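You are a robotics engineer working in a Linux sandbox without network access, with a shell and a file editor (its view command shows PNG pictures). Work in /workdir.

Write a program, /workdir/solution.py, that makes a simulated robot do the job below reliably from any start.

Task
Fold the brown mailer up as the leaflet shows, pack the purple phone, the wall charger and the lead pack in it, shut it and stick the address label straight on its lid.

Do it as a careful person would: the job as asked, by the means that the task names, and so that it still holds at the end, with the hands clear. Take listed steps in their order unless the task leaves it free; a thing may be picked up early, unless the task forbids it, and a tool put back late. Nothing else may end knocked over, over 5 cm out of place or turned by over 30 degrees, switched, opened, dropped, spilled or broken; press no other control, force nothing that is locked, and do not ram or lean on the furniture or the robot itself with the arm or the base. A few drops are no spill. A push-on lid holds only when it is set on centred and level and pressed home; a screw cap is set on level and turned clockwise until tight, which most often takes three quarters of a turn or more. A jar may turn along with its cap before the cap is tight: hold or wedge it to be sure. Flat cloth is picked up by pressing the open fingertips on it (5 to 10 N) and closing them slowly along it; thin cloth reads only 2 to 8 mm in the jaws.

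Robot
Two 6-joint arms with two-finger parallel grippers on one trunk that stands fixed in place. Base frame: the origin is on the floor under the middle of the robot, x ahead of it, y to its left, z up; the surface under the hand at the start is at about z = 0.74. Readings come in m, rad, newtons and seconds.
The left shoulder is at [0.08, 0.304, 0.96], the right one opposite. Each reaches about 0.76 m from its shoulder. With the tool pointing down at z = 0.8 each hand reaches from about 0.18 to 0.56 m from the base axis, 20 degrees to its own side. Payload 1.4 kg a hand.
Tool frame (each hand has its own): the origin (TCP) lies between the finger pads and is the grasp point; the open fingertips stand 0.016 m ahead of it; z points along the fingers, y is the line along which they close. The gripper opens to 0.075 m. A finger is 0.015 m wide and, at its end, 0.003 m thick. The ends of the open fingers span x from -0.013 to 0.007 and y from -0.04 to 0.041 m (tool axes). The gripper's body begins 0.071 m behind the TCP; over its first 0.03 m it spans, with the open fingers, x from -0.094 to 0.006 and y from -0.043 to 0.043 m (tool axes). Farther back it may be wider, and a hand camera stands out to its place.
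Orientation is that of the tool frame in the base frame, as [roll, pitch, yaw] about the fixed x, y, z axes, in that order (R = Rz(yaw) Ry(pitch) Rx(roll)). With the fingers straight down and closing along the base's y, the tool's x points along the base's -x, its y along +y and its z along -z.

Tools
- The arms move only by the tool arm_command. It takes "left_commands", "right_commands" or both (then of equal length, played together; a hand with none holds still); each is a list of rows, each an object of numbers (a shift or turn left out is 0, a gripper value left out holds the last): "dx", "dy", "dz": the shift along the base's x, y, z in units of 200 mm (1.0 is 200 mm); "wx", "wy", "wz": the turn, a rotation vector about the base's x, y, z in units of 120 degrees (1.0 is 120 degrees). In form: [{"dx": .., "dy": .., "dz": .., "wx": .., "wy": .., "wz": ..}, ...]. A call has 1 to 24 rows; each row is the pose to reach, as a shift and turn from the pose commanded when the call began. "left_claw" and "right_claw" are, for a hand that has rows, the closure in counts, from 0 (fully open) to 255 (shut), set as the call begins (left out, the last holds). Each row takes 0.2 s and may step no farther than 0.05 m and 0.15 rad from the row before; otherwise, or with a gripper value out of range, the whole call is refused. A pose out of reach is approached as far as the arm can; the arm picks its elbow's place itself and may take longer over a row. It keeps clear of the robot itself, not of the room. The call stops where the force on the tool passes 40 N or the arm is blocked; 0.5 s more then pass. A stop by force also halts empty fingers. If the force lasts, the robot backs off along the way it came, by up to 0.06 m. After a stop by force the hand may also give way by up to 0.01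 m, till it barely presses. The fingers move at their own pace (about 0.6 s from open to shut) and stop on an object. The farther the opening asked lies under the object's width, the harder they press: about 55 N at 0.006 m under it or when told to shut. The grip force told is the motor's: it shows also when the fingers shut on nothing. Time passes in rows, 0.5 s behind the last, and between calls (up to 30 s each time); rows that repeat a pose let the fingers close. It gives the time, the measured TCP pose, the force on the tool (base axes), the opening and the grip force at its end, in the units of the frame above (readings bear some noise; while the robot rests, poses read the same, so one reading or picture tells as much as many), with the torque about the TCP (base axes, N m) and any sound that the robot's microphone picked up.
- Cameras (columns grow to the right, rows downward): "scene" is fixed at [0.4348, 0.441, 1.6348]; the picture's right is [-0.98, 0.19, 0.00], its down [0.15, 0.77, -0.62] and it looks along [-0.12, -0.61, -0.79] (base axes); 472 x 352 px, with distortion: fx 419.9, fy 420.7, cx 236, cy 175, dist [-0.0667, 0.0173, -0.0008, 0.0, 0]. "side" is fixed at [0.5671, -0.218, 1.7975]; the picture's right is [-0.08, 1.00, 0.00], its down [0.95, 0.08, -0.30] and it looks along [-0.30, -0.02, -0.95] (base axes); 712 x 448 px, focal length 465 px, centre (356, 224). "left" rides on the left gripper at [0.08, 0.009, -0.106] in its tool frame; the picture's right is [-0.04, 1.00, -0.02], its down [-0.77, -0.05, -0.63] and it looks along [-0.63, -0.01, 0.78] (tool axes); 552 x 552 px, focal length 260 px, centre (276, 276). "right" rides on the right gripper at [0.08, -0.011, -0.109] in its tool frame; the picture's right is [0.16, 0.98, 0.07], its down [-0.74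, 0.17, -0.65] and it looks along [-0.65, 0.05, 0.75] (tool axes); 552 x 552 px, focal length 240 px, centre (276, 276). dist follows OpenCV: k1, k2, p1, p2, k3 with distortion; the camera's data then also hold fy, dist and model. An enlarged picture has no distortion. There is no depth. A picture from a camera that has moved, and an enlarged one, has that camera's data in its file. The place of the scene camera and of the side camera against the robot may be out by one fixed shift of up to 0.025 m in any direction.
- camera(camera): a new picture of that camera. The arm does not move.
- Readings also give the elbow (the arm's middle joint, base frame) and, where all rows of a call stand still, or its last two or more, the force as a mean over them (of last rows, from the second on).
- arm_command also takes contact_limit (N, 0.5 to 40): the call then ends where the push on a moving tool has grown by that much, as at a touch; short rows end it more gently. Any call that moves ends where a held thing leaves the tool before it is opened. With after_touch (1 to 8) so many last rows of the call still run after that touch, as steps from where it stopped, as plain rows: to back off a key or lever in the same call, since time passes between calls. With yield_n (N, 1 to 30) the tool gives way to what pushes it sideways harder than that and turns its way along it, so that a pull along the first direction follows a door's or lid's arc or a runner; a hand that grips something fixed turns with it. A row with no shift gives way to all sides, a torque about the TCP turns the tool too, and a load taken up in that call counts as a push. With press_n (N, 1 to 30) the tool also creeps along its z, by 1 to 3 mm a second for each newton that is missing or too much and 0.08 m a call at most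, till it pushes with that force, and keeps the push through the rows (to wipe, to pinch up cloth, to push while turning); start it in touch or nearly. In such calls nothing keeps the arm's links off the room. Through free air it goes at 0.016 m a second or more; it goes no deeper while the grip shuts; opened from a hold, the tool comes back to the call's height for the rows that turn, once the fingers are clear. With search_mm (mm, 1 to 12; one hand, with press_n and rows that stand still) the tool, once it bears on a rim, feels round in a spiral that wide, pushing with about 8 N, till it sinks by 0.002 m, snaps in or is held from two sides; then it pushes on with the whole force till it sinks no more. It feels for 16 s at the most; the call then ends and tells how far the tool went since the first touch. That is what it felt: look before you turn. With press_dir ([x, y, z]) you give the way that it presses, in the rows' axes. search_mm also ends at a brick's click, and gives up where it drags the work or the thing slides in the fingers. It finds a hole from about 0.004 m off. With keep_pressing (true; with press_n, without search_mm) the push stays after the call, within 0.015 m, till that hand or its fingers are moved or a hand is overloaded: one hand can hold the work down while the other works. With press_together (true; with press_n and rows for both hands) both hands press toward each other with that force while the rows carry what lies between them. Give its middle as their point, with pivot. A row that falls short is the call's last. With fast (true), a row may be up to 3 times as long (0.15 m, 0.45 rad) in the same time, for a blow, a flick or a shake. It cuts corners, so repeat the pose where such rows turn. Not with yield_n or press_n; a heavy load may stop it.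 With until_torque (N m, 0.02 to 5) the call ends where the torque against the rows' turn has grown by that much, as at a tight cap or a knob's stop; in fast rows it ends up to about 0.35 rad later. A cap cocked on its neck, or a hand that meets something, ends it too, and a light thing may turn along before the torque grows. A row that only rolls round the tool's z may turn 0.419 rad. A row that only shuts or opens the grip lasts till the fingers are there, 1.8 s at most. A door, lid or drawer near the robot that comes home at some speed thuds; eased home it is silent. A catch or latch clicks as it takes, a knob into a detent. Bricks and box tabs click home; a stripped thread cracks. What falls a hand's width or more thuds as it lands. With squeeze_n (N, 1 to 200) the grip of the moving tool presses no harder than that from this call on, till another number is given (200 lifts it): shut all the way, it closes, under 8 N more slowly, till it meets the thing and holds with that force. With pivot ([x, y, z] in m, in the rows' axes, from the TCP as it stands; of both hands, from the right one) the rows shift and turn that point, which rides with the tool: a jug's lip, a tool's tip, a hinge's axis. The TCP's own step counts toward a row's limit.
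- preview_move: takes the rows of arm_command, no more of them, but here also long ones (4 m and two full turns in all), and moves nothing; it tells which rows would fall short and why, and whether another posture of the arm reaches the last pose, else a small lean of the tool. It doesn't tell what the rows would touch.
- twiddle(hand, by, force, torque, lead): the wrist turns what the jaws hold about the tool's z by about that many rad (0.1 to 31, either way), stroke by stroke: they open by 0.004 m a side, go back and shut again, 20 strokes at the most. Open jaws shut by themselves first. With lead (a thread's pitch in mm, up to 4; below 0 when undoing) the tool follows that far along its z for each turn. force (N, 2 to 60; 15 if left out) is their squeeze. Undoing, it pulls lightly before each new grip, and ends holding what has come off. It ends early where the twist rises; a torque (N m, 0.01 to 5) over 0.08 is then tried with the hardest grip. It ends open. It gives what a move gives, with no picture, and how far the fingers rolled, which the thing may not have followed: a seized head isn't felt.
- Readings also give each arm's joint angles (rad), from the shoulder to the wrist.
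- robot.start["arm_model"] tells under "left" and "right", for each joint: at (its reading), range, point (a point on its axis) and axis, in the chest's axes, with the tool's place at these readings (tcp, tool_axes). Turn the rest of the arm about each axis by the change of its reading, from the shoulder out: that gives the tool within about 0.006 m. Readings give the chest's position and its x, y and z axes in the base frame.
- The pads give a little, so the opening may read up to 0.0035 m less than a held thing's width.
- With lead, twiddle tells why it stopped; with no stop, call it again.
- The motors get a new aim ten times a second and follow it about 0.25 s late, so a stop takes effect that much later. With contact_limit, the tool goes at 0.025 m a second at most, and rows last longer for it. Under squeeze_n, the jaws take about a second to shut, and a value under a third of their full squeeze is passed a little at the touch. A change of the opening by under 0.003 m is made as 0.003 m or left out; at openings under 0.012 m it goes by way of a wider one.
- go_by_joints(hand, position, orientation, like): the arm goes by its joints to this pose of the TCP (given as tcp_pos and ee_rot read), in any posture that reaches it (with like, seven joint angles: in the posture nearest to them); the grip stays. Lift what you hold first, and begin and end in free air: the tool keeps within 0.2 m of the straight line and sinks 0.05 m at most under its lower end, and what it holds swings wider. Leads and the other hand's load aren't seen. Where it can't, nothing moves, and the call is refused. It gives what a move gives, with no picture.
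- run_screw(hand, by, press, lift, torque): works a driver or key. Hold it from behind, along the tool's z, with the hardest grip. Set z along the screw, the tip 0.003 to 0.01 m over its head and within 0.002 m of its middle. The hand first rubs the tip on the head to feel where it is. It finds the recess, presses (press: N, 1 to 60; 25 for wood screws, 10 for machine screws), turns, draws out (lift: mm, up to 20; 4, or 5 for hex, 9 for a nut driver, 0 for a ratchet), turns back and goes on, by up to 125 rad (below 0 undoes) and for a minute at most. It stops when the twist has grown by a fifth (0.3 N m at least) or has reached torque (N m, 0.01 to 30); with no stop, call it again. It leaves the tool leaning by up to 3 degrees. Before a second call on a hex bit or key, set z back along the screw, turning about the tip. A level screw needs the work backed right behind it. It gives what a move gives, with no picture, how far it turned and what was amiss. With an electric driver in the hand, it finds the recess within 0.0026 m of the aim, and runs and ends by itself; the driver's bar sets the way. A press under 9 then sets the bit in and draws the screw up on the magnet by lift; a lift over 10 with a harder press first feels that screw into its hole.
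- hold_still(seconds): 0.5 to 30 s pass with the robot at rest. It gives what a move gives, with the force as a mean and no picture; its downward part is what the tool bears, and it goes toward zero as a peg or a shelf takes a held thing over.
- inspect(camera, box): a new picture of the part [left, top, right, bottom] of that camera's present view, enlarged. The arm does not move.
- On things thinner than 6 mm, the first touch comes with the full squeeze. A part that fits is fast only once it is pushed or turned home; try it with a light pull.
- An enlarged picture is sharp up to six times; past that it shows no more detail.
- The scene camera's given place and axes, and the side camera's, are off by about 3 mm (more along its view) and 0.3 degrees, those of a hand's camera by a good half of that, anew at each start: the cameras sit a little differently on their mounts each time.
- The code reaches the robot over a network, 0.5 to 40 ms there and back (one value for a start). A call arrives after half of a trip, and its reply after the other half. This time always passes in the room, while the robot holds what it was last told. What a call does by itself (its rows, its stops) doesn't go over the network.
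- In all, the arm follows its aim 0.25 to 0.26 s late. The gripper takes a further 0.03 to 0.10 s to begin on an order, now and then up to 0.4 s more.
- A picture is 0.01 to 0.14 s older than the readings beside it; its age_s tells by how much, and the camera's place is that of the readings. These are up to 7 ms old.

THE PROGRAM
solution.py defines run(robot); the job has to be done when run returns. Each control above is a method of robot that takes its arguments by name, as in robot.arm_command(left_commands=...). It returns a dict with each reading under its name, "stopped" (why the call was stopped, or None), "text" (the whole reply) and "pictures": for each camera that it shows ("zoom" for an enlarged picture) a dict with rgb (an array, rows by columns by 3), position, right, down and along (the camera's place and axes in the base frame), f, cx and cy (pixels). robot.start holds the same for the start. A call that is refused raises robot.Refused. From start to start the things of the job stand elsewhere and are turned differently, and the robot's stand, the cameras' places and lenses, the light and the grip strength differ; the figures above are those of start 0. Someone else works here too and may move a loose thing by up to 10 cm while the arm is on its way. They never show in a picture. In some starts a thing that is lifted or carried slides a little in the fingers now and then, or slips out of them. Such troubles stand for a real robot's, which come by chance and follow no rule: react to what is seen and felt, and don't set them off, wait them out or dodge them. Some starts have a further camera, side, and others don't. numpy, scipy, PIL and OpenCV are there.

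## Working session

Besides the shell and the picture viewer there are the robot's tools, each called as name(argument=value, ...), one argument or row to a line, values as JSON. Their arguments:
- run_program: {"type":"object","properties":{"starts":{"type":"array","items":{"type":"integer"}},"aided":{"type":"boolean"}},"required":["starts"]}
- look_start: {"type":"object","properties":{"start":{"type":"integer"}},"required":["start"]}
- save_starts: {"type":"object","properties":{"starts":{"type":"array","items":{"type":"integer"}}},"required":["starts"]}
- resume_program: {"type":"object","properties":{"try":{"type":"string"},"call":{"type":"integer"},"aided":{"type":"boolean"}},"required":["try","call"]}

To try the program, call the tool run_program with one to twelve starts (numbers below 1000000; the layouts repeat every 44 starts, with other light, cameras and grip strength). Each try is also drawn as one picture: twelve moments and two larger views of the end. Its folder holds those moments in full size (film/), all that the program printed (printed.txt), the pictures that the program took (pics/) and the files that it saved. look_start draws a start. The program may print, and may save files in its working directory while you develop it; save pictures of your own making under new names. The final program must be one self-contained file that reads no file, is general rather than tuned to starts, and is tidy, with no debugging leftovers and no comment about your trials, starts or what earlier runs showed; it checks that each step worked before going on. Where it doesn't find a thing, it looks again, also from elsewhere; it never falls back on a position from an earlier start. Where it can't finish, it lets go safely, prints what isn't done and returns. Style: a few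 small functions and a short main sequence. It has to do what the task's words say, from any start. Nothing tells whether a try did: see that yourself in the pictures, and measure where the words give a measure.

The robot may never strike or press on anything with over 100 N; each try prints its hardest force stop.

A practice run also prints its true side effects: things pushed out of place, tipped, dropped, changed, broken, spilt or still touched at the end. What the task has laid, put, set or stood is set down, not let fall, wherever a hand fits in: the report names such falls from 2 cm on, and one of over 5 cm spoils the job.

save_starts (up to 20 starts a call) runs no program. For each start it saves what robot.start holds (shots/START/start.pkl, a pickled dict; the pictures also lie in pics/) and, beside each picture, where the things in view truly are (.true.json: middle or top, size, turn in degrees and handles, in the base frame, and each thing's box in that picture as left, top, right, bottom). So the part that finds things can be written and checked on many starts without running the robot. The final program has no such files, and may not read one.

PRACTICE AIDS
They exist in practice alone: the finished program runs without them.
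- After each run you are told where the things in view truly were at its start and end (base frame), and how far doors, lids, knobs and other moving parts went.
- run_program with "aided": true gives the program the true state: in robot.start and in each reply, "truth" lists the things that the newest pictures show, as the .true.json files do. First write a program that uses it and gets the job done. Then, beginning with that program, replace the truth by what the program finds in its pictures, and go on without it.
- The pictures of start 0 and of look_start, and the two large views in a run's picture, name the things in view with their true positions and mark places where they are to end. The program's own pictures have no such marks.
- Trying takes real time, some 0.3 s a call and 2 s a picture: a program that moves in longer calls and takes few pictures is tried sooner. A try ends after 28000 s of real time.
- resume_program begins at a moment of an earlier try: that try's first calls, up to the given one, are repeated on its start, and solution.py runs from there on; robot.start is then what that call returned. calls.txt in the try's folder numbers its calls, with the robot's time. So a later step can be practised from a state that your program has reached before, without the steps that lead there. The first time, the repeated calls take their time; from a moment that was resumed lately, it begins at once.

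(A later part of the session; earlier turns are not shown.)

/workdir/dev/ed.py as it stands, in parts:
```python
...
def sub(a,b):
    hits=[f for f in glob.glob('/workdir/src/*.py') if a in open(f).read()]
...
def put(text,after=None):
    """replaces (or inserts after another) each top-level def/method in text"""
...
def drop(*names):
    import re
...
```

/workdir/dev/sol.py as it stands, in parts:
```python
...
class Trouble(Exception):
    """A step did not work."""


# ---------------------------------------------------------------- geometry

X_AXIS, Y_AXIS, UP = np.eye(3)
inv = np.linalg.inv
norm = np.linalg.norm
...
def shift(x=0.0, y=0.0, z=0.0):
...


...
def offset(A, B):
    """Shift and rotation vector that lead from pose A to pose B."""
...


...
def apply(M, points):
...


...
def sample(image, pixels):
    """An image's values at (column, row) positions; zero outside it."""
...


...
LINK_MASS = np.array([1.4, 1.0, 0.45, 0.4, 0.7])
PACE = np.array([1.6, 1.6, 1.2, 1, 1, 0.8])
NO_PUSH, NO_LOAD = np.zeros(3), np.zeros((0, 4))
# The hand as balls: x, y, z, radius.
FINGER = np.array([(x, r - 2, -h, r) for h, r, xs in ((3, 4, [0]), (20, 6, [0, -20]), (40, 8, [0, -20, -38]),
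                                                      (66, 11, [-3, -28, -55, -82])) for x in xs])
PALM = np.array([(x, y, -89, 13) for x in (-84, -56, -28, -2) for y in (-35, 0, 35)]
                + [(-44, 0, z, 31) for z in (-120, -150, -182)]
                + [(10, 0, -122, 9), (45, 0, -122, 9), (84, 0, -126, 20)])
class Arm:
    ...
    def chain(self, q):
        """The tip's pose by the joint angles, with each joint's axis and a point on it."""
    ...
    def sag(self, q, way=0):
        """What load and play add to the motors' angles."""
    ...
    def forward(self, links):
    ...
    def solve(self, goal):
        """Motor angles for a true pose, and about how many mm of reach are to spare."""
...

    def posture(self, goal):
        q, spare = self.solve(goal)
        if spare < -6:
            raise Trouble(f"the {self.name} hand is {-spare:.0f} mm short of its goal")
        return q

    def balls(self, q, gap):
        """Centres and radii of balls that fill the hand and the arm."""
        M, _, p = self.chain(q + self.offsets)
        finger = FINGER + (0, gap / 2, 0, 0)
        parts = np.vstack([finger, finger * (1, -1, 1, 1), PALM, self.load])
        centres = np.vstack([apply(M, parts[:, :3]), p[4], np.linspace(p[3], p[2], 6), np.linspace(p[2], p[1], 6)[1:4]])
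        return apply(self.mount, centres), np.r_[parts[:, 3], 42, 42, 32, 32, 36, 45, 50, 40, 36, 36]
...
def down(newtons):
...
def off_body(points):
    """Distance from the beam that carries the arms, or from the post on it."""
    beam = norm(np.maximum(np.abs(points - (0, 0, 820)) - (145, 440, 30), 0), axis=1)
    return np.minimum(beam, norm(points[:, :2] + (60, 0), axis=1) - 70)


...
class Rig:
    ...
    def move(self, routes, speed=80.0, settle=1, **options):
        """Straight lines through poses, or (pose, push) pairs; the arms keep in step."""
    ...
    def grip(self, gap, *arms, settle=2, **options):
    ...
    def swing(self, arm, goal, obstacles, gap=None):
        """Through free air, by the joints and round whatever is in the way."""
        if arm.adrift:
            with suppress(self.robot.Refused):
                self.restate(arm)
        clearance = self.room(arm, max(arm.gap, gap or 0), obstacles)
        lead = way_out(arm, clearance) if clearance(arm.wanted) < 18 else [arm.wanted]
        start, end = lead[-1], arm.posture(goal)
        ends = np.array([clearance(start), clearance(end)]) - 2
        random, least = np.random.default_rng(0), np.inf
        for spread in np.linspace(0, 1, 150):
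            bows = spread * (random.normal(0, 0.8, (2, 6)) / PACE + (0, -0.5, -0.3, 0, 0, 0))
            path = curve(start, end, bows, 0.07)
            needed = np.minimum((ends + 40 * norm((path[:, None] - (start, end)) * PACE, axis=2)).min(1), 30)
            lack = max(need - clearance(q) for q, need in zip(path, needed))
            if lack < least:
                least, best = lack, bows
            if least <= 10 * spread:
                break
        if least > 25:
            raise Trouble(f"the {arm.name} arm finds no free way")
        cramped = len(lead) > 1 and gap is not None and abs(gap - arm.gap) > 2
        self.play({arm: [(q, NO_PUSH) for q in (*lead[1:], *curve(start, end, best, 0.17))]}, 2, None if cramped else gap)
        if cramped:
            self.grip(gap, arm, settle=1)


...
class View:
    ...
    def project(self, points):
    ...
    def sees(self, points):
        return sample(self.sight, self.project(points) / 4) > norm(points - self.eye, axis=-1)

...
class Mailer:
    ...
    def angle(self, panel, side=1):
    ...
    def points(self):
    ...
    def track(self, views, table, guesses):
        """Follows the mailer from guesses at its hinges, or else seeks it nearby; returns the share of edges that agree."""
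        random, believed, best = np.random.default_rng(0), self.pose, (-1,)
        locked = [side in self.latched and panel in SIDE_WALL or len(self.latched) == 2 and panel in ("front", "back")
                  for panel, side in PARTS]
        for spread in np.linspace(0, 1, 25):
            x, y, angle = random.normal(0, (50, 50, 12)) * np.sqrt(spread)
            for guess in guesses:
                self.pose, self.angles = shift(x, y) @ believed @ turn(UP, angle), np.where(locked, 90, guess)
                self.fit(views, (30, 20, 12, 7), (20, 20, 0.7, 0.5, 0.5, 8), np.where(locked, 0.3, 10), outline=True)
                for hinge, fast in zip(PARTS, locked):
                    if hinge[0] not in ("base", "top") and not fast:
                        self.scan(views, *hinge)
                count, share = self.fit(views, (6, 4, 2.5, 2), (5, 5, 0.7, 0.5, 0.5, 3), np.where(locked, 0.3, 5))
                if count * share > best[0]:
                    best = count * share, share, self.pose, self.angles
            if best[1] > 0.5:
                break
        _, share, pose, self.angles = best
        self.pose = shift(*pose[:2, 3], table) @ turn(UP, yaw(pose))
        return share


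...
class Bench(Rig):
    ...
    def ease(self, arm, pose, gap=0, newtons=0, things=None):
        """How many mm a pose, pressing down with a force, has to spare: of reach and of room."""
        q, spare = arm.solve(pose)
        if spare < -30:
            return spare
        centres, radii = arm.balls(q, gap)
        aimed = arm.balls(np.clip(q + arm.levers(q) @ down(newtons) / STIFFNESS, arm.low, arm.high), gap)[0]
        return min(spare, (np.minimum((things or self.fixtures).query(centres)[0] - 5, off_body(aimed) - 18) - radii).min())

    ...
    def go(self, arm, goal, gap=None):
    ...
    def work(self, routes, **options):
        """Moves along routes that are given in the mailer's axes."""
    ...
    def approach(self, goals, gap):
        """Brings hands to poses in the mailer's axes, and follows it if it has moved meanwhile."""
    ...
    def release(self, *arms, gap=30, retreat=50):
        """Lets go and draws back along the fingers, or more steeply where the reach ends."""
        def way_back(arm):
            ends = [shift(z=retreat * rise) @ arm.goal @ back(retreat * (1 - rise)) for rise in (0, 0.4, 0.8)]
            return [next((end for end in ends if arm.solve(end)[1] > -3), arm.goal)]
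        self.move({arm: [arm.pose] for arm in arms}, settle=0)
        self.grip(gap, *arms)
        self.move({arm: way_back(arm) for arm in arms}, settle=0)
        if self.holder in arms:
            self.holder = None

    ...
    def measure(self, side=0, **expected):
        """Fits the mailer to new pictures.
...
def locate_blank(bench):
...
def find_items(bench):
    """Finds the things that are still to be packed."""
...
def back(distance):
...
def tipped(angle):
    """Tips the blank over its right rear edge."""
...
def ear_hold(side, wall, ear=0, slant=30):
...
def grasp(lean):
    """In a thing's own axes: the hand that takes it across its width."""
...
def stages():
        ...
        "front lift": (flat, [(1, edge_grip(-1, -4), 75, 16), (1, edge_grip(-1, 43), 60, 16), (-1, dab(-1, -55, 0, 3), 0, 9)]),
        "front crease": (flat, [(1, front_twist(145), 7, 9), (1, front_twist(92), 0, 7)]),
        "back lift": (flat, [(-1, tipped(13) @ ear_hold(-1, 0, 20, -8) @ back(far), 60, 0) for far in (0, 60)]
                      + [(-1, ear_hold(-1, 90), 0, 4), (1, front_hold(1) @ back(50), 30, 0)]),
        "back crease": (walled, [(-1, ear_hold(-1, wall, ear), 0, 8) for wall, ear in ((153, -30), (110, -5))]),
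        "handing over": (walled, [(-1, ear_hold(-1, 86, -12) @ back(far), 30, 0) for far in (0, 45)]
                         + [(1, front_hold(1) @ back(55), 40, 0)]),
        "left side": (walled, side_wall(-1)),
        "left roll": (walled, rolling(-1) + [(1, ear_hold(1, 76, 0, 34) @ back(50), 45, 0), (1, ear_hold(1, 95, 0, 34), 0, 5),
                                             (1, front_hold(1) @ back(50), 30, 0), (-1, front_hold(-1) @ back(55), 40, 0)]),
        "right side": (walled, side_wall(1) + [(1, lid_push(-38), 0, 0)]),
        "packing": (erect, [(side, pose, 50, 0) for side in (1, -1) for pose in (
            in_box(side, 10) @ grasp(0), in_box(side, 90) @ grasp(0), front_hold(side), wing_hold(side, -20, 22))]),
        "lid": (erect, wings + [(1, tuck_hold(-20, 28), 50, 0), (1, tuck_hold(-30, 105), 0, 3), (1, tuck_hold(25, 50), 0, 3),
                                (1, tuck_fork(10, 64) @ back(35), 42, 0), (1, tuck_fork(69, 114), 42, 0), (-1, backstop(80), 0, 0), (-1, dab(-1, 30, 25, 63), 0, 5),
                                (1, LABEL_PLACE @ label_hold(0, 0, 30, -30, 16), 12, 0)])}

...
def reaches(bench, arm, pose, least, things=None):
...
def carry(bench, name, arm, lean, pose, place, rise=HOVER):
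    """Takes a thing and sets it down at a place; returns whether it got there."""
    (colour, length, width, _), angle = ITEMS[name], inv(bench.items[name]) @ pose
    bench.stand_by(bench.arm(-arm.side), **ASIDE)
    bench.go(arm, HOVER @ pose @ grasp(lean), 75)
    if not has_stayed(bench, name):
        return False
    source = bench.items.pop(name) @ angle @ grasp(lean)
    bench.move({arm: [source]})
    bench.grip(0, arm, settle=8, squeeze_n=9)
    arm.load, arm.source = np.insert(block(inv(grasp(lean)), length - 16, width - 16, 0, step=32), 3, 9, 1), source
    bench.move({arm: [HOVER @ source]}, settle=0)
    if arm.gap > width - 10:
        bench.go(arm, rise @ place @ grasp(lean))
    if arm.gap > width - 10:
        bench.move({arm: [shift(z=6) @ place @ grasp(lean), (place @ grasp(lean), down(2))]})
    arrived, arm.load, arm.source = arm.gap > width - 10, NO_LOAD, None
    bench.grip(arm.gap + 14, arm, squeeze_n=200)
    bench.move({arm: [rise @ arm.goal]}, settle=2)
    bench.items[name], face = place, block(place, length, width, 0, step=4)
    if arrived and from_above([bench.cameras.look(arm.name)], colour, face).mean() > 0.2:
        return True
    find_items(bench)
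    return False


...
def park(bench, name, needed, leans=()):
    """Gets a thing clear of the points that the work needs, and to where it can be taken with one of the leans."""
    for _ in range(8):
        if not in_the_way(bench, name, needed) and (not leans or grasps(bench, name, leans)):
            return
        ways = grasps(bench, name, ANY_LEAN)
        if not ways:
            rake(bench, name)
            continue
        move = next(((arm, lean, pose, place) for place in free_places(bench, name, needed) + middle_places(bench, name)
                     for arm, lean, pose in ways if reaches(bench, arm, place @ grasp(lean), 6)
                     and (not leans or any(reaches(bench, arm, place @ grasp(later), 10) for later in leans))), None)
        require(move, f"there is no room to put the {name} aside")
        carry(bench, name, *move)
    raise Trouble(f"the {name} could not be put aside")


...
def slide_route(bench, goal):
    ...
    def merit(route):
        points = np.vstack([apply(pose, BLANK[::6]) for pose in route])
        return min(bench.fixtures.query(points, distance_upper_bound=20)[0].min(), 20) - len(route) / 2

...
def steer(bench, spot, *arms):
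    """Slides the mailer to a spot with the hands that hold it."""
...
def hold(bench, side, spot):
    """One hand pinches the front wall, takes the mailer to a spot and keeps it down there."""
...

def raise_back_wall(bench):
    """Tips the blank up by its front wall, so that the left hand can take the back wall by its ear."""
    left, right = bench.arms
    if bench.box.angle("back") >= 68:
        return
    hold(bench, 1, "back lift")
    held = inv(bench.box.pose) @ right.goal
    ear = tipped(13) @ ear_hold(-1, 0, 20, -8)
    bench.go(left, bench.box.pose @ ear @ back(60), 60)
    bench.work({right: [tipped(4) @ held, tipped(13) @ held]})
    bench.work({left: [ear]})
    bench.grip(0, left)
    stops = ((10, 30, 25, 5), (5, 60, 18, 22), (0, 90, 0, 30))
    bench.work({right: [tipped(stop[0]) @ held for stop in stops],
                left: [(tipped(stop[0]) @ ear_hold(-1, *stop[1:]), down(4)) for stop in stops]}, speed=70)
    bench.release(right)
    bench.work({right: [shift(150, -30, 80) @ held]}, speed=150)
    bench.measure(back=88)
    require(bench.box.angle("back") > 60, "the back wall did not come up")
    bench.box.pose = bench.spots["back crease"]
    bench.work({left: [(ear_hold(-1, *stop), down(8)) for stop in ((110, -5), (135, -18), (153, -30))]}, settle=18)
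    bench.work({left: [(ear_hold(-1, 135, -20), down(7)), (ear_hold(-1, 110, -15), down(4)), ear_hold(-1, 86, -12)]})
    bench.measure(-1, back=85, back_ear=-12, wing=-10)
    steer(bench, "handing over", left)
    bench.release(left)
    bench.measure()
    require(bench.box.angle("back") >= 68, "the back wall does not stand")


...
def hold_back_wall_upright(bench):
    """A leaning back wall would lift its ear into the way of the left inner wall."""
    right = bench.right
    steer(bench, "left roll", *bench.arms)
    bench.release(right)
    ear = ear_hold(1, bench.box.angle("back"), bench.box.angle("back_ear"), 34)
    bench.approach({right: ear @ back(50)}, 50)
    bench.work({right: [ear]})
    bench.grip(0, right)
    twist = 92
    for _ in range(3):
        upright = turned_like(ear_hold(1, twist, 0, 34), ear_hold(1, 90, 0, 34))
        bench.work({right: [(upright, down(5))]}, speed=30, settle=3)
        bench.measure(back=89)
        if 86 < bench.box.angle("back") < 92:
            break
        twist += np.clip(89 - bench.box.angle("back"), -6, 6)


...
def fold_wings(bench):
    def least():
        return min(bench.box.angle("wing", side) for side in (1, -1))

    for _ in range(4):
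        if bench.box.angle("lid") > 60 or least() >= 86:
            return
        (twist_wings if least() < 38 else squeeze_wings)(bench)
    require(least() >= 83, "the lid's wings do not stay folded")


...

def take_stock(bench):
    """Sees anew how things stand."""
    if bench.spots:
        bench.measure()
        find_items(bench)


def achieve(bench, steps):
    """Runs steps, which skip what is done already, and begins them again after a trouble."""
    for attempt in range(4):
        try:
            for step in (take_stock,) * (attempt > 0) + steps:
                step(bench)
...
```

```bash
cd /workdir && ./py <<'E'
from ed import *
put('''    def posture(self, goal):
        """Motor angles for a true pose; at the end of its reach the hand gives up a little of its tilt."""
        def miss(angles):
            return offset(self.forward(angles + self.sag(angles)), goal) * np.repeat([1, 40], 3)

        q, spare = self.solve(goal)
        if spare < 0:
            bounds = self.low + STRETCHED, self.high - 0.005
            q = least_squares(miss, np.clip(q, *bounds), bounds=bounds, method="dogbox", max_nfev=12).x
            require(norm(miss(q)) < 9, f"the {self.name} hand is {-spare:.0f} mm short of its goal")
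        return q
''')
sub('''PACE = np''','''STRETCHED = np.array([0.005, 0.005, 0.55, 0.005, 0.005, 0.005])
PACE = np''')
drop(['require'])
sub('''    """A step did not work."""
''','''    """A step did not work."""


def require(condition, otherwise):
    if not condition:
        raise Trouble(otherwise)
''')
put('''    def balls(self, q, gap, as_read=False):
        """Centres and radii of balls that fill the hand and the arm: truly, or as the controller has them."""
        M, _, p = self.chain(q if as_read else q + self.offsets)
        finger = FINGER + (0, gap / 2, 0, 0)
        parts = np.vstack([finger, finger * (1, -1, 1, 1), PALM, self.load])
        centres = np.vstack([apply(M, parts[:, :3]), p[4], np.linspace(p[3], p[2], 6), np.linspace(p[2], p[1], 6)[1:4]])
        radii = np.r_[parts[:, 3], 42, 42, 32, 32, 36, 45, 50, 40, 36, 36]
        return centres if as_read else apply(self.mount, centres), radii
''')
sub('''arm.low, arm.high), gap)[0]
        return min(spare, (np.minimum((things or self.fixtures).query(centres)[0] - 5, off_body(aimed) - 18) - radii).min())''',
'''arm.low, arm.high), gap, True)[0]
        free = np.minimum((things or self.fixtures).query(centres)[0] - 5, off_body(aimed) - 20)
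        return min(spare, (free - radii).min())''')
sub('''        if least > 25:
            raise Trouble(f"the {arm.name} arm finds no free way")
''','''        require(least <= 25, f"the {arm.name} arm finds no free way")
''')
sub('''        return sample(self.sight, self.project(points) / 4) > norm(points - self.eye, axis=-1)''',
'''        free = sample(self.sight, self.project(points) / 4) > norm(points - self.eye, axis=-1)
        return free & (points[..., 0] > BEAM[0])''')
sub('''- (145, 440, 30), 0)''','''- BEAM, 0)''')
sub('''NO_PUSH, NO_LOAD =''','''BEAM = np.array([145, 440, 30])
NO_PUSH, NO_LOAD =''')
sub('''        self.grip(gap, *arms)
        self.move({arm: way_back''','''        self.grip(max(gap, *(arm.gap + 14 for arm in arms)), *arms, squeeze_n=200)
        self.move({arm: way_back''')
sub('''        random, believed, best = np.random.default_rng(0), self.pose, (-1,)''','''        random, believed, best = np.random.default_rng(0), self.pose, (0, 0, self.pose, self.angles)''')
sub('''if count * share > best[0]:''','''if count * share > best[0] and share > 0.3:''')
sub('''    bench.grip(0, arm, settle=8, squeeze_n=9)
''','''    for _ in range(4):
        if arm.squeeze < 4:
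            bench.grip(0, arm, settle=7, squeeze_n=9)
''')
sub('''reaches(bench, arm, place @ grasp(lean), 6)''','''reaches(bench, arm, place @ grasp(lean), 9)''')
sub('''        return min(bench.fixtures.query(points, distance_upper_bound=20)[0].min(), 20) - len(route) / 2''',
'''        off_stand = norm(points[:, :2], axis=1).min() - 110
        return min(bench.fixtures.query(points, distance_upper_bound=20)[0].min(), off_stand, 20) - len(route) / 2''')
put('''def lift_back_wall(bench):
    """Tips the blank up by its front wall, so that the left hand can take the back wall by its ear."""
    left, right = bench.arms
    hold(bench, 1, "back lift")
    held = inv(bench.box.pose) @ right.goal
    ear = tipped(13) @ ear_hold(-1, 0, 20, -8)
    bench.go(left, bench.box.pose @ ear @ back(60), 60)
    bench.work({right: [tipped(4) @ held, tipped(13) @ held]})
    bench.work({left: [ear]})
    bench.grip(0, left)
    stops = ((10, 30, 25, 5), (5, 60, 18, 22), (0, 90, 0, 30))
    bench.work({right: [tipped(stop[0]) @ held for stop in stops],
                left: [(tipped(stop[0]) @ ear_hold(-1, *stop[1:]), down(4)) for stop in stops]}, speed=70)
    bench.release(right)
    bench.work({right: [shift(150, -30, 80) @ held]}, speed=150)
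    bench.measure(back=(88, 0))
    require(bench.box.angle("back") > 60, "the back wall did not come up")


def take_back_ear(bench, side):
    arm = bench.arm(side)
    ear = ear_hold(side, bench.box.angle("back"), bench.box.angle("back_ear", side), 34)
    bench.approach({arm: ear @ back(50)}, 50)
    bench.work({arm: [ear]})
    bench.grip(0, arm)
''','hold')
put('''def raise_back_wall(bench):
    left = bench.left
    if bench.box.angle("back") >= 72 or bench.box.angle("back_ear", -1) > 45:
        return
    if bench.box.angle("back") < 35:
        lift_back_wall(bench)
    else:
        take_back_ear(bench, -1)
    bench.box.pose = bench.spots["back crease"]
    bench.work({left: [(ear_hold(-1, *stop), down(8)) for stop in ((110, -5), (135, -18), (153, -30))]}, settle=18)
    bench.work({left: [(ear_hold(-1, 135, -20), down(7)), (ear_hold(-1, 110, -15), down(4)), ear_hold(-1, 86, -12)]})
    bench.measure(-1, back=85, back_ear=-12, wing=-10)
    steer(bench, "handing over", left)
    bench.release(left)
    bench.measure()
    require(bench.box.angle("back") >= 72, "the back wall does not stand")
''')
sub('''    ear = ear_hold(1, bench.box.angle("back"), bench.box.angle("back_ear"), 34)
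    bench.approach({right: ear @ back(50)}, 50)
    bench.work({right: [ear]})
    bench.grip(0, right)
''','''    take_back_ear(bench, 1)
''')
sub('ear_hold(1, 76, 0, 34) @ back(50)','ear_hold(1, 72, 0, 34) @ back(30)')
put('''def take_stock(bench):
    """Sees anew how things stand; a side wall that was let go has sprung half open."""
    if not bench.spots:
        return
    if bench.box.angle("front") < 45:
        bench.box.pose = locate_blank(bench)
    bench.measure()
    for side in (1, -1):
        if side not in bench.box.latched and bench.box.angle("back_ear", side) > 45:
            bench.measure(side, outer=(50, 0), top=(30, 0), inner=(30, 0))
    find_items(bench)
''')
E
./build; ./show ease release track | head -70; (./py dev/dry2.py ALL > /tmp/dry.txt 2>&1 &)
```

```text
    def ease(self, arm, pose, gap=0, newtons=0, things=None):
        """How many mm a pose, pressing down with a force, has to spare: of reach and of room."""
        q, spare = arm.solve(pose)
        if spare < -30:
            return spare
        centres, radii = arm.balls(q, gap)
        aimed = arm.balls(np.clip(q + arm.levers(q) @ down(newtons) / STIFFNESS, arm.low, arm.high), gap)[0]
        return min(spare, (np.minimum((things or self.fixtures).query(centres)[0] - 5, off_body(aimed) - 18) - radii).min())

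    def release(self, *arms, gap=30, retreat=50):
        """Lets go and draws back along the fingers, or more steeply where the reach ends."""
        def way_back(arm):
            ends = [shift(z=retreat * rise) @ arm.goal @ back(retreat * (1 - rise)) for rise in (0, 0.4, 0.8)]
            return [next((end for end in ends if arm.solve(end)[1] > -3), arm.goal)]
        self.move({arm: [arm.pose] for arm in arms}, settle=0)
        self.grip(gap, *arms)
        self.move({arm: way_back(arm) for arm in arms}, settle=0)
        if self.holder in arms:
            self.holder = None

    def track(self, views, table, guesses):
        """Follows the mailer from guesses at its hinges, or else seeks it nearby; returns the share of edges that agree."""
        random, believed, best = np.random.default_rng(0), self.pose, (-1,)
        locked = [side in self.latched and panel in SIDE_WALL or len(self.latched) == 2 and panel in ("front", "back")
                  for panel, side in PARTS]
        for spread in np.linspace(0, 1, 25):
            x, y, angle = random.normal(0, (50, 50, 12)) * np.sqrt(spread)
            for guess in guesses:
                self.pose, self.angles = shift(x, y) @ believed @ turn(UP, angle), np.where(locked, 90, guess)
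                self.fit(views, (30, 20, 12, 7), (20, 20, 0.7, 0.5, 0.5, 8), np.where(locked, 0.3, 10), outline=True)
                for hinge, fast in zip(PARTS, locked):
                    if hinge[0] not in ("base", "top") and not fast:
                        self.scan(views, *hinge)
                count, share = self.fit(views, (6, 4, 2.5, 2), (5, 5, 0.7, 0.5, 0.5, 3), np.where(locked, 0.3, 5))
                if count * share > best[0]:
                    best = count * share, share, self.pose, self.angles
            if best[1] > 0.5:
                break
        _, share, pose, self.angles = best
        self.pose = shift(*pose[:2, 3], table) @ turn(UP, yaw(pose))
        return share
Traceback (most recent call last):
  File "<stdin>", line 16, in <module>
  File "/workdir/dev/ed.py", line 23, in drop
    f,=[f for f in glob.glob('/workdir/src/*.py') if pat.search(open(f).read())];s=open(f).read();open(f,'w').write(pat.sub('',s,1))
    ^^
ValueError: not enough values to unpack (expected 1, got 0)
```

```bash
cd /workdir && pkill -f dry2.py; cat dev/ed.py | tail -8; ./py <<'E'
from ed import *
drop('require')
sub('''    """A step did not work."""
''','''    """A step did not work."""


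def require(condition, otherwise):
    if not condition:
        raise Trouble(otherwise)
''')
put('''    def balls(self, q, gap, as_read=False):
        """Centres and radii of balls that fill the hand and the arm: truly, or as the controller has them."""
        M, _, p = self.chain(q if as_read else q + self.offsets)
        finger = FINGER + (0, gap / 2, 0, 0)
        parts = np.vstack([finger, finger * (1, -1, 1, 1), PALM, self.load])
        centres = np.vstack([apply(M, parts[:, :3]), p[4], np.linspace(p[3], p[2], 6), np.linspace(p[2], p[1], 6)[1:4]])
        radii = np.r_[parts[:, 3], 42, 42, 32, 32, 36, 45, 50, 40, 36, 36]
        return centres if as_read else apply(self.mount, centres), radii
''')
sub('''arm.low, arm.high), gap)[0]
        return min(spare, (np.minimum((things or self.fixtures).query(centres)[0] - 5, off_body(aimed) - 18) - radii).min())''',
'''arm.low, arm.high), gap, True)[0]
        free = np.minimum((things or self.fixtures).query(centres)[0] - 5, off_body(aimed) - 20)
        return min(spare, (free - radii).min())''')
sub('''        if least > 25:
            raise Trouble(f"the {arm.name} arm finds no free way")
''','''        require(least <= 25, f"the {arm.name} arm finds no free way")
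''')
sub('''        return sample(self.sight, self.project(points) / 4) > norm(points - self.eye, axis=-1)''',
'''        free = sample(self.sight, self.project(points) / 4) > norm(points - self.eye, axis=-1)
        return free & (points[..., 0] > BEAM[0])''')
sub('''- (145, 440, 30), 0)''','''- BEAM, 0)''')
sub('''NO_PUSH, NO_LOAD =''','''BEAM = np.array([145, 440, 30])
NO_PUSH, NO_LOAD =''')
sub('''        self.grip(gap, *arms)
        self.move({arm: way_back''','''        self.grip(max(gap, *(arm.gap + 14 for arm in arms)), *arms, squeeze_n=200)
        self.move({arm: way_back''')
sub('''        random, believed, best = np.random.default_rng(0), self.pose, (-1,)''','''        random, believed, best = np.random.default_rng(0), self.pose, (0, 0, self.pose, self.angles)''')
sub('''if count * share > best[0]:''','''if count * share > best[0] and share > 0.3:''')
sub('''    bench.grip(0, arm, settle=8, squeeze_n=9)
''','''    for _ in range(4):
        if arm.squeeze < 4:
            bench.grip(0, arm, settle=7, squeeze_n=9)
''')
sub('''reaches(bench, arm, place @ grasp(lean), 6)''','''reaches(bench, arm, place @ grasp(lean), 9)''')
sub('''        return min(bench.fixtures.query(points, distance_upper_bound=20)[0].min(), 20) - len(route) / 2''',
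'''        off_stand = norm(points[:, :2], axis=1).min() - 110
        return min(bench.fixtures.query(points, distance_upper_bound=20)[0].min(), off_stand, 20) - len(route) / 2''')
put('''def lift_back_wall(bench):
    """Tips the blank up by its front wall, so that the left hand can take the back wall by its ear."""
    left, right = bench.arms
    hold(bench, 1, "back lift")
    held = inv(bench.box.pose) @ right.goal
    ear = tipped(13) @ ear_hold(-1, 0, 20, -8)
    bench.go(left, bench.box.pose @ ear @ back(60), 60)
    bench.work({right: [tipped(4) @ held, tipped(13) @ held]})
    bench.work({left: [ear]})
    bench.grip(0, left)
    stops = ((10, 30, 25, 5), (5, 60, 18, 22), (0, 90, 0, 30))
    bench.work({right: [tipped(stop[0]) @ held for stop in stops],
                left: [(tipped(stop[0]) @ ear_hold(-1, *stop[1:]), down(4)) for stop in stops]}, speed=70)
    bench.release(right)
    bench.work({right: [shift(150, -30, 80) @ held]}, speed=150)
    bench.measure(back=(88, 0))
    require(bench.box.angle("back") > 60, "the back wall did not come up")
''','hold')
put('''def take_back_ear(bench, side):
    arm = bench.arm(side)
    ear = ear_hold(side, bench.box.angle("back"), bench.box.angle("back_ear", side), 34)
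    bench.approach({arm: ear @ back(50)}, 50)
    bench.work({arm: [ear]})
    bench.grip(0, arm)
''','lift_back_wall')
put('''def raise_back_wall(bench):
    left = bench.left
    if bench.box.angle("back") >= 72 or bench.box.angle("back_ear", -1) > 45:
        return
    if bench.box.angle("back") < 35:
        lift_back_wall(bench)
    else:
        take_back_ear(bench, -1)
    bench.box.pose = bench.spots["back crease"]
    bench.work({left: [(ear_hold(-1, *stop), down(8)) for stop in ((110, -5), (135, -18), (153, -30))]}, settle=18)
    bench.work({left: [(ear_hold(-1, 135, -20), down(7)), (ear_hold(-1, 110, -15), down(4)), ear_hold(-1, 86, -12)]})
    bench.measure(-1, back=85, back_ear=-12, wing=-10)
    steer(bench, "handing over", left)
    bench.release(left)
    bench.measure()
    require(bench.box.angle("back") >= 72, "the back wall does not stand")
''')
sub('''    ear = ear_hold(1, bench.box.angle("back"), bench.box.angle("back_ear"), 34)
    bench.approach({right: ear @ back(50)}, 50)
    bench.work({right: [ear]})
    bench.grip(0, right)
''','''    take_back_ear(bench, 1)
''')
sub('ear_hold(1, 76, 0, 34) @ back(50)','ear_hold(1, 72, 0, 34) @ back(30)')
put('''def take_stock(bench):
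    """Sees anew how things stand; a side wall that was let go has sprung half open."""
    if not bench.spots:
        return
    if bench.box.angle("front") < 45:
        bench.box.pose = locate_blank(bench)
    bench.measure()
    for side in (1, -1):
        if side not in bench.box.latched and bench.box.angle("back_ear", side) > 45:
            bench.measure(side, outer=(50, 0), top=(30, 0), inner=(30, 0))
    find_items(bench)
''')
E
./build; grep -c "def " dev/sol.py; grep -n "def require\|def lift_back\|def take_back\|STRETCHED" dev/sol.py; timeout 560 ./py dev/dry2.py ALL 0 2 10 12 25 30 8 19 21 9
```

```text
        assert len(hits)==1,(name,hits)
        s=open(hits[0]).read();assert len(pat.findall(s))==1,name
        open(hits[0],'w').write(pat.sub(lambda m:t if n==name else m.group()+('\n' if ind else '\n\n')+t,s));after=name
def drop(*names):
    import re
    for n in names:
        pat=re.compile(r'^( *)def %s\(.*\n(?:\n*\1 .*\n)+\n*'%n,re.M)
        f,=[f for f in glob.glob('/workdir/src/*.py') if pat.search(open(f).read())];s=open(f).read();open(f,'w').write(pat.sub('',s,1))
201
20:def require(condition, otherwise):
121:STRETCHED = np.array([0.005, 0.005, 0.55, 0.005, 0.005, 0.005])
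241:            bounds = self.low + STRETCHED, self.high - 0.005
1546:def lift_back_wall(bench):
1565:def take_back_ear(bench, side):
0 RLR  !the right arm finds no free way @rake13
2 RRLsssRLRRR BOXr carry19 3; HANDS slide_alon15 6 
12 RRLLLLLLLL BEAMr carry15 1; BEAMr carry17 7 !the lead pack could not be put aside @park14
10 LLsLLLL FIXr raise_side4 -7; FIXr raise_side6 -4; BEAMl raise_side7 13 
25 LRRssRLR FIXr fold_left_8 2 
8 LsLLLLL FIXr fold_left_8 0 
30 LsLLL FIXr hold12 -14; FIXr fold_ear7 -14; FIXr raise_side8 -12; FIXr fold_left_8 -9 
19 LLsLLL  
21 LLLssLLRL BEAMr hold13 13 
9 LLsLLLrLL BOXl rake16 -8; BOXl carry20 -4; BOXl carry15 -4; BOXl carry17 0 
```

```bash
cd /workdir && ./do "JOBS"
```

```text
(no output)
```

run_program(
  starts=[62,70,71,75],
  aided=true,
)

```text
start 62: the program ran to its end; ended at 853 s after 621 calls; force stops 1, the hardest at 40 N; side effects: none; picture: runs/095_start62/film.png
truly, at the start (base frame, m): brown mailer middle [0.302, -0.148, 0.745], turned -86.0 degrees; purple phone middle [0.491, 0.089, 0.752], turned -121.0 degrees; brown mailer inside top [0.306, -0.148, 0.746], turned -86.0 degrees; wall charger middle [0.359, 0.212, 0.752], turned -44.0 degrees; lead pack middle [0.525, 0.219, 0.752], turned 143.0 degrees; address label middle [0.524, -0.438, 0.819], turned -47.0 degrees; brown mailer back wall middle [0.389, -0.141, 0.745], turned to -0.0 degrees (shut 90.0, open 0.0); brown mailer front wall middle [0.216, -0.155, 0.745], turned to 0.0 degrees (shut 90.0, open 0.0); brown mailer left outer wall middle [0.292, -0.027, 0.745], turned to -0.0 degrees (shut 90.0, open 0.0); brown mailer right outer wall middle [0.312, -0.27, 0.745], turned to -0.0 degrees (shut 90.0, open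 0.0); brown mailer left back ear middle [0.378, -0.029, 0.745], turned to 0.0 degrees (shut 90.0, open 0.0); brown mailer right back ear middle [0.396, -0.254, 0.745], turned to 0.0 degrees (shut 90.0, open 0.0); brown mailer left front ear middle [0.208, -0.042, 0.745], turned to -0.0 degrees (shut 90.0, open 0.0); brown mailer right front ear middle [0.226, -0.268, 0.745], turned to -0.0 degrees (shut 90.0, open 0.0); brown mailer left wall top middle [0.29, 0.007, 0.745], turned to 0.0 degrees (shut 90.0, open 0.0); brown mailer right wall top middle [0.314, -0.303, 0.745], turned to 0.0 degrees (shut 90.0, open 0.0)
truly, at the end (base frame, m): brown mailer middle [0.375, 0.014, 0.745], turned -84.0 degrees; purple phone middle [0.384, -0.424, 0.752], turned -87.0 degrees; brown mailer inside top [0.379, 0.014, 0.746], turned -84.0 degrees; wall charger middle [0.198, 0.237, 0.752], turned 2.0 degrees; lead pack middle [0.504, 0.249, 0.752], turned -176.0 degrees; address label middle [0.524, -0.438, 0.819], turned -47.0 degrees; brown mailer left lid wing middle [0.442, 0.126, 0.86], turned to -15.2 degrees (shut 90.0, open 0.0); brown mailer right inner wall middle [0.39, -0.124, 0.798], turned to 37.3 degrees (shut 90.0, open 0.0); brown mailer right lid wing middle [0.458, -0.084, 0.862], turned to 1.2 degrees (shut 90.0, open 0.0); brown mailer left wall top middle [0.366, 0.102, 0.807], turned to 90.5 degrees (shut 90.0, open 0.0); brown mailer right wall top middle [0.391, -0.135, 0.768], turned to 56.8 degrees (shut 90.0, open 0.0); brown mailer left front ear middle [0.335, 0.099, 0.774], turned to 89.5 degrees (shut 90.0, open 0.0); brown mailer tuck flap middle [0.467, 0.023, 0.94], turned to 0.0 degrees (shut 90.0, open 0.0); brown mailer left outer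 wall middle [0.366, 0.104, 0.776], turned to 89.6 degrees (shut 90.0, open 0.0); brown mailer right front ear middle [0.354, -0.078, 0.774], turned to 88.3 degrees (shut 90.0, open 0.0); brown mailer left inner wall middle [0.366, 0.099, 0.777], turned to 88.8 degrees (shut 90.0, open 0.0)
truly, parts that move: brown mailer back wall turns from 90 (shut) to 0 (open) degrees: -0 at the start, -1.7 to 147.1 on the way, 88 at the end; brown mailer front wall turns from 90 (shut) to 0 (open) degrees: 0 at the start, 0 to 147 on the way, 90.9 at the end; brown mailer left outer wall turns from 90 (shut) to 0 (open) degrees: -0 at the start, -0 to 90.4 on the way, 89.6 at the end; brown mailer right outer wall turns from 90 (shut) to 0 (open) degrees: -0 at the start, -0.1 to 90.4 on the way, 19.5 at the end; brown mailer left back ear turns from 90 (shut) to 0 (open) degrees: 0 at the start, -26.1 to 144.4 on the way, 89.5 at the end; brown mailer right back ear turns from 90 (shut) to 0 (open) degrees: 0 at the start, -6.5 to 151.1 on the way, 86.8 at the end; brown mailer left front ear turns from 90 (shut) to 0 (open) degrees: -0 at the start, -12.8 to 153.3 on the way, 89.5 at the end; brown mailer right front ear turns from 90 (shut) to 0 (open) degrees: -0 at the start, -12.8 to 154.3 on the way, 88.3 at the end

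start 70: the program ran to its end; ended at 751 s after 593 calls; force stops 0; side effects: none; picture: runs/095_start70/film.png
truly, at the start (base frame, m): brown mailer middle [0.325, -0.051, 0.743], turned -93.0 degrees; purple phone middle [0.26, 0.248, 0.749], turned 94.0 degrees; brown mailer inside top [0.329, -0.051, 0.744], turned -93.0 degrees; wall charger middle [0.575, 0.251, 0.75], turned -18.0 degrees; lead pack middle [0.497, 0.163, 0.75], turned 13.0 degrees; address label middle [0.472, -0.366, 0.817], turned -116.0 degrees; brown mailer right outer wall middle [0.319, -0.173, 0.743], turned to -0.0 degrees (shut 90.0, open 0.0); brown mailer front wall middle [0.239, -0.046, 0.743], turned to 0.0 degrees (shut 90.0, open 0.0); brown mailer right front ear middle [0.234, -0.16, 0.743], turned to -0.0 degrees (shut 90.0, open 0.0); brown mailer right wall top middle [0.318, -0.206, 0.743], turned to 0.0 degrees (shut 90.0, open 0.0); brown mailer back wall middle [0.412, -0.055, 0.743], turned to -0.0 degrees (shut 90.0, open 0.0); brown mailer right back ear middle [0.405, -0.168, 0.743], turned to 0.0 degrees (shut 90.0, open 0.0); brown mailer right inner wall middle [0.316, -0.239, 0.743], turned to 0.0 degrees (shut 90.0, open 0.0); brown mailer left outer wall middle [0.332, 0.071, 0.743], turned to -0.0 degrees (shut 90.0, open 0.0); brown mailer left front ear middle [0.246, 0.066, 0.743], turned to -0.0 degrees (shut 90.0, open 0.0); brown mailer lid middle [0.498, -0.06, 0.743], turned to -0.0 degrees (shut 90.0, open 0.0)
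truly, at the end (base frame, m): brown mailer middle [0.378, 0.022, 0.743], turned -96.0 degrees; purple phone middle [0.26, 0.248, 0.749], turned 94.0 degrees; brown mailer inside top [0.382, 0.022, 0.744], turned -96.0 degrees; wall charger middle [0.575, 0.251, 0.75], turned -18.0 degrees; lead pack middle [0.508, 0.186, 0.75], turned 2.0 degrees; address label middle [0.472, -0.366, 0.817], turned -116.0 degrees; brown mailer left inner wall middle [0.392, 0.16, 0.799], turned to 19.2 degrees (shut 90.0, open 0.0); brown mailer left lid wing middle [0.461, 0.12, 0.86], turned to -1.2 degrees (shut 90.0, open 0.0); brown mailer right lid wing middle [0.44, -0.09, 0.86], turned to -0.7 degrees (shut 90.0, open 0.0); brown mailer left wall top middle [0.393, 0.17, 0.768], turned to 68.5 degrees (shut 90.0, open 0.0); brown mailer left front ear middle [0.353, 0.115, 0.775], turned to 87.8 degrees (shut 90.0, open 0.0); brown mailer tuck flap middle [0.461, 0.014, 0.941], turned to 0.0 degrees (shut 90.0, open 0.0); brown mailer right inner wall middle [0.359, -0.165, 0.745], turned to 1.0 degrees (shut 90.0, open 0.0); brown mailer right front ear middle [0.307, -0.084, 0.772], turned to -3.5 degrees (shut 90.0, open 0.0); brown mailer left outer wall middle [0.39, 0.142, 0.754], turned to 21.7 degrees (shut 90.0, open 0.0); brown mailer left back ear middle [0.423, 0.11, 0.775], turned to 82.2 degrees (shut 90.0, open 0.0)
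truly, parts that move: brown mailer right outer wall turns from 90 (shut) to 0 (open) degrees: -0 at the start, -0.1 to 3.3 on the way, 0.7 at the end; brown mailer front wall turns from 90 (shut) to 0 (open) degrees: 0 at the start, 0 to 148.5 on the way, 83.7 at the end; brown mailer right front ear turns from 90 (shut) to 0 (open) degrees: -0 at the start, -16.6 to -0 on the way, -3.5 at the end; brown mailer right wall top turns from 90 (shut) to 0 (open) degrees: 0 at the start, 0 to 1.3 on the way, 1.1 at the end; brown mailer back wall turns from 90 (shut) to 0 (open) degrees: -0 at the start, -2.2 to 147.6 on the way, 82.4 at the end; brown mailer right back ear turns from 90 (shut) to 0 (open) degrees: 0 at the start, -6.8 to 1.4 on the way, -1.7 at the end; brown mailer right inner wall turns from 90 (shut) to 0 (open) degrees: 0 at the start, 0 to 1.3 on the way, 1 at the end; brown mailer left outer wall turns from 90 (shut) to 0 (open) degrees: -0 at the start, -0 to 90.4 on the way, 21.7 at the end

start 71: the program ran to its end; ended at 785 s after 581 calls; force stops 0; side effects: none; picture: runs/095_start71/film.png
truly, at the start (base frame, m): brown mailer middle [0.254, -0.087, 0.747], turned -90.0 degrees; purple phone middle [0.383, 0.143, 0.754], turned -178.0 degrees; brown mailer inside top [0.258, -0.087, 0.748], turned -90.0 degrees; wall charger middle [0.528, 0.071, 0.754], turned -163.0 degrees; lead pack middle [0.49, 0.179, 0.754], turned -18.0 degrees; address label middle [0.407, -0.38, 0.821], turned -112.0 degrees; brown mailer right back ear middle [0.339, -0.2, 0.747], turned to 0.0 degrees (shut 90.0, open 0.0); brown mailer right outer wall middle [0.253, -0.209, 0.747], turned to -0.0 degrees (shut 90.0,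 open 0.0); brown mailer right wall top middle [0.253, -0.242, 0.747], turned to 0.0 degrees (shut 90.0, open 0.0); brown mailer right lid wing middle [0.428, -0.193, 0.747], turned to 0.0 degrees (shut 90.0, open 0.0); brown mailer right inner wall middle [0.253, -0.275, 0.747], turned to 0.0 degrees (shut 90.0, open 0.0); brown mailer back wall middle [0.341, -0.087, 0.747], turned to -0.0 degrees (shut 90.0, open 0.0); brown mailer lid middle [0.427, -0.087, 0.747], turned to -0.0 degrees (shut 90.0, open 0.0); brown mailer right front ear middle [0.168, -0.2, 0.747], turned to -0.0 degrees (shut 90.0, open 0.0); label feeder middle [0.445, -0.395, 0.784], turned -112.0 degrees; brown mailer front wall middle [0.167, -0.087, 0.747], turned to 0.0 degrees (shut 90.0, open 0.0)
truly, at the end (base frame, m): brown mailer middle [0.372, -0.005, 0.747], turned -88.0 degrees; purple phone middle [0.525, -0.267, 0.754], turned -9.0 degrees; brown mailer inside top [0.376, -0.005, 0.748], turned -88.0 degrees; wall charger middle [0.306, -0.367, 0.754], turned 141.0 degrees; lead pack middle [0.542, 0.199, 0.754], turned -11.0 degrees; address label middle [0.407, -0.38, 0.821], turned -112.0 degrees; brown mailer left lid wing middle [0.442, 0.103, 0.864], turned to 1.2 degrees (shut 90.0, open 0.0); brown mailer left inner wall middle [0.368, 0.127, 0.802], turned to 50.2 degrees (shut 90.0, open 0.0); brown mailer right lid wing middle [0.449, -0.109, 0.864], turned to -0.6 degrees (shut 90.0, open 0.0); brown mailer right front ear middle [0.314, -0.12, 0.776], turned to -3.6 degrees (shut 90.0, open 0.0); brown mailer left wall top middle [0.367, 0.143, 0.774], turned to 49.9 degrees (shut 90.0, open 0.0); brown mailer right inner wall middle [0.378, -0.193, 0.75],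 turned to 1.2 degrees (shut 90.0, open 0.0); brown mailer left front ear middle [0.334, 0.082, 0.78], turned to 88.3 degrees (shut 90.0, open 0.0); brown mailer tuck flap middle [0.459, -0.003, 0.945], turned to 0.0 degrees (shut 90.0, open 0.0); brown mailer right wall top middle [0.377, -0.161, 0.748], turned to 1.2 degrees (shut 90.0, open 0.0); brown mailer left outer wall middle [0.368, 0.114, 0.759], turned to 22.8 degrees (shut 90.0, open 0.0)
truly, parts that move: brown mailer right back ear turns from 90 (shut) to 0 (open) degrees: 0 at the start, -6.2 to 0.5 on the way, -1.8 at the end; brown mailer right outer wall turns from 90 (shut) to 0 (open) degrees: -0 at the start, -0 to 3.4 on the way, 0.6 at the end; brown mailer right wall top turns from 90 (shut) to 0 (open) degrees: 0 at the start, 0 to 2 on the way, 1.2 at the end; brown mailer right lid wing turns from 90 (shut) to 0 (open) degrees: 0 at the start, -3 to 1.2 on the way, -0.6 at the end; brown mailer right inner wall turns from 90 (shut) to 0 (open) degrees: 0 at the start, 0 to 1.7 on the way, 1.2 at the end; brown mailer back wall turns from 90 (shut) to 0 (open) degrees: -0 at the start, -2.8 to 146.9 on the way, 81.6 at the end; brown mailer lid turns from 90 (shut) to 0 (open) degrees: -0 at the start, -1.1 to 0.4 on the way, -0.6 at the end; brown mailer right front ear turns from 90 (shut) to 0 (open) degrees: -0 at the start, -16.5 to -0 on the way, -3.6 at the end

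start 75: the program ran to its end; ended at 797 s after 609 calls; force stops 0; side effects: none; picture: runs/095_start75/film.png
truly, at the start (base frame, m): brown mailer middle [0.271, -0.042, 0.738], turned -93.0 degrees; purple phone middle [0.556, 0.194, 0.745], turned 32.0 degrees; brown mailer inside top [0.275, -0.042, 0.739], turned -93.0 degrees; wall charger middle [0.422, 0.211, 0.745], turned -121.0 degrees; lead pack middle [0.537, 0.104, 0.745], turned 144.0 degrees; address label middle [0.359, -0.382, 0.813], turned -125.0 degrees; brown mailer right back ear middle [0.351, -0.159, 0.738], turned to 0.0 degrees (shut 90.0, open 0.0); brown mailer back wall middle [0.358, -0.046, 0.738], turned to -0.0 degrees (shut 90.0, open 0.0); brown mailer right outer wall middle [0.265, -0.164, 0.738], turned to -0.0 degrees (shut 90.0, open 0.0); brown mailer left inner wall middle [0.281, 0.146, 0.738], turned to 0.0 degrees (shut 90.0, open 0.0); brown mailer right wall top middle [0.263, -0.197, 0.738], turned to 0.0 degrees (shut 90.0, open 0.0); brown mailer left wall top middle [0.279, 0.113, 0.738], turned to 0.0 degrees (shut 90.0, open 0.0); brown mailer left back ear middle [0.362, 0.067, 0.738], turned to 0.0 degrees (shut 90.0, open 0.0); brown mailer right lid wing middle [0.44, -0.157, 0.738], turned to 0.0 degrees (shut 90.0, open 0.0); brown mailer left outer wall middle [0.278, 0.08, 0.738], turned to -0.0 degrees (shut 90.0, open 0.0); brown mailer right inner wall middle [0.262, -0.23, 0.738], turned to 0.0 degrees (shut 90.0, open 0.0)
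truly, at the end (base frame, m): brown mailer middle [0.374, -0.003, 0.738], turned -87.0 degrees; purple phone middle [0.55, -0.226, 0.745], turned -7.0 degrees; brown mailer inside top [0.378, -0.003, 0.739], turned -87.0 degrees; wall charger middle [0.256, 0.286, 0.745], turned -6.0 degrees; lead pack middle [0.618, 0.247, 0.745], turned 173.0 degrees; address label middle [0.359, -0.382, 0.813], turned -125.0 degrees; brown mailer left lid wing middle [0.444, 0.106, 0.855], turned to -1.4 degrees (shut 90.0, open 0.0); brown mailer left inner wall middle [0.367, 0.133, 0.797], turned to 51.4 degrees (shut 90.0, open 0.0); brown mailer right lid wing middle [0.454, -0.105, 0.855], turned to -0.3 degrees (shut 90.0, open 0.0); brown mailer left wall top middle [0.366, 0.145, 0.767], turned to 38.0 degrees (shut 90.0, open 0.0); brown mailer right front ear middle [0.32, -0.119, 0.768], turned to -1.2 degrees (shut 90.0, open 0.0); brown mailer right inner wall middle [0.383, -0.191, 0.741], turned to 1.3 degrees (shut 90.0, open 0.0); brown mailer tuck flap middle [0.462, 0.001, 0.936], turned to 0.0 degrees (shut 90.0, open 0.0); brown mailer left front ear middle [0.334, 0.084, 0.771], turned to 88.3 degrees (shut 90.0, open 0.0); label feeder middle [0.393, -0.405, 0.775], turned -125.0 degrees; brown mailer left outer wall middle [0.368, 0.116, 0.752], turned to 25.5 degrees (shut 90.0, open 0.0)
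truly, parts that move: brown mailer right back ear turns from 90 (shut) to 0 (open) degrees: 0 at the start, -4.8 to 1.7 on the way, -0.4 at the end; brown mailer back wall turns from 90 (shut) to 0 (open) degrees: -0 at the start, -2.8 to 146.3 on the way, 81.1 at the end; brown mailer right outer wall turns from 90 (shut) to 0 (open) degrees: -0 at the start, -0 to 1.9 on the way, 0.6 at the end; brown mailer left inner wall turns from 90 (shut) to 0 (open) degrees: 0 at the start, 0 to 108.7 on the way, 51.4 at the end; brown mailer right wall top turns from 90 (shut) to 0 (open) degrees: 0 at the start, 0 to 1.9 on the way, 1.2 at the end; brown mailer left wall top turns from 90 (shut) to 0 (open) degrees: 0 at the start, 0 to 76.2 on the way, 38 at the end; brown mailer left back ear turns from 90 (shut) to 0 (open) degrees: 0 at the start, -24 to 145.3 on the way, 83.1 at the end; brown mailer right lid wing turns from 90 (shut) to 0 (open) degrees: 0 at the start, -1.3 to 1.3 on the way, -0.3 at the end
```

```bash
cd /workdir; ./last
```

```text
## 095_start62: prep#56 raise_fron#287 raise_back#337 fold_left_#427 raise_fron#493 raise_back#493 fold_left_#493 raise_fron#557 raise_back#557 fold_left_#557 JOBS#621 
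  ! reach: row 1 (row 1: the arm can't take that pose from this posture; short by 0.0 m and 0.052 rad)
TROUBLE in raise_front_wall 113 Trouble: a pose was out of reach
  ! stopped in row 3 (left hand): the force on the tool passed its limit at 40 N (the readings are from after the stop); the commanded
TROUBLE in fold_right_side 481 Trouble: stopped in row 3 (left hand): the force on the tool passed its limit at 40 N (the readings are from after the 
TROUBLE in fold_right_side 548 Trouble: the right side wall did not click in
TROUBLE in fold_right_side 612 Trouble: the right side wall did not click in
GAVE UP folding the mailer
END t852 phone 437 -37 7 -3 | pack -220 153 7 -92 | charg -240 -153 7 86 | label 465 101 74 37 | 91 88 -12 0 88 90 87 90 1 -15 20 90 57 90 37 89
## 095_start70: prep#56 raise_fron#203 raise_back#243 raise_fron#340 raise_back#340 raise_fron#427 raise_back#427 raise_fron#510 raise_back#510 JOBS#593 
NEAR 297 hold_back/take_back_3 6
TROUBLE in fold_left_side 332 Trouble: the left side wall did not click in
NEAR 385 hold_back/take_back_3 7
TROUBLE in fold_left_side 416 Trouble: the left side wall did not click in
NEAR 472 hold_back/take_back_3 6
TROUBLE in fold_left_side 502 Trouble: the left side wall did not click in
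TROUBLE in fold_left_side 585 Trouble: the left side wall did not click in
GAVE UP folding the mailer
END t751 phone -212 -141 6 -170 | pack -177 112 7 98 | charg -248 172 7 78 | label 376 134 74 -20 | 84 82 -0 0 -4 88 -2 82 -1 -1 1 22 1 68 1 19
## 095_start71: prep#56 raise_fron#205 raise_back#250 raise_fron#342 raise_back#342 raise_fron#422 raise_back#422 raise_fron#501 raise_back#501 JOBS#581 
TROUBLE in fold_left_side 331 Trouble: the left side wall did not click in
NEAR 337 achieve/let_go4 -5
NEAR 341 achieve/let_go4 3
TROUBLE in fold_left_side 413 Trouble: the left side wall did not click in
NEAR 419 achieve/let_go4 -1
NEAR 421 achieve/let_go4 3
TROUBLE in fold_left_side 492 Trouble: the left side wall did not click in
NEAR 498 achieve/let_go4 -0
TROUBLE in fold_left_side 572 Trouble: the left side wall did not click in
NEAR 578 achieve/let_go4 -1
NEAR 580 achieve/let_go4 4
GAVE UP folding the mailer
END t785 phone 267 144 7 79 | pack -198 177 7 77 | charg 359 -79 7 -131 | label 376 22 74 -24 | 82 82 -1 0 -4 88 -2 83 -1 1 1 23 1 50 1 50
## 095_start75: prep#57 raise_fron#232 raise_back#282 raise_fron#375 raise_back#375 raise_fron#453 raise_back#453 raise_fron#531 raise_back#531 JOBS#609 
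  ! reach: row 5 (row 5: the arm would meet the robot's body; short by 0.017 m and 0.052 rad)
TROUBLE in fold_left_side 365 Trouble: a pose was out of reach
  ! reach: row 1 (row 1: the arm would meet the robot's body; short by 0.003 m and 0.017 rad)
While letting go: a pose was out of reach
NEAR 370 achieve/let_go4 7
TROUBLE in fold_left_side 445 Trouble: the left side wall did not click in
  ! reach: row 5 (row 5: the arm would meet the robot's body; short by 0.006 m and 0.017 rad)
TROUBLE in fold_left_side 523 Trouble: a pose was out of reach
  ! reach: row 1 (row 1: the arm would meet the robot's body; short by 0.007 m and 0.017 rad)
While letting go: a pose was out of reach
  ! reach: row 5 (row 5: the arm would meet the robot's body; short by 0.011 m and 0.035 rad)
TROUBLE in fold_left_side 601 Trouble: a pose was out of reach
  ! reach: row 1 (row 1: the arm would meet the robot's body; short by 0.007 m and 0.017 rad)
While letting go: a pose was out of reach
GAVE UP folding the mailer
END t797 phone 232 164 7 80 | pack -237 257 7 -100 | charg -295 -103 7 81 | label 378 -35 75 -38 | 83 81 -0 0 -1 88 -0 83 -0 -1 1 26 1 38 1 51
```

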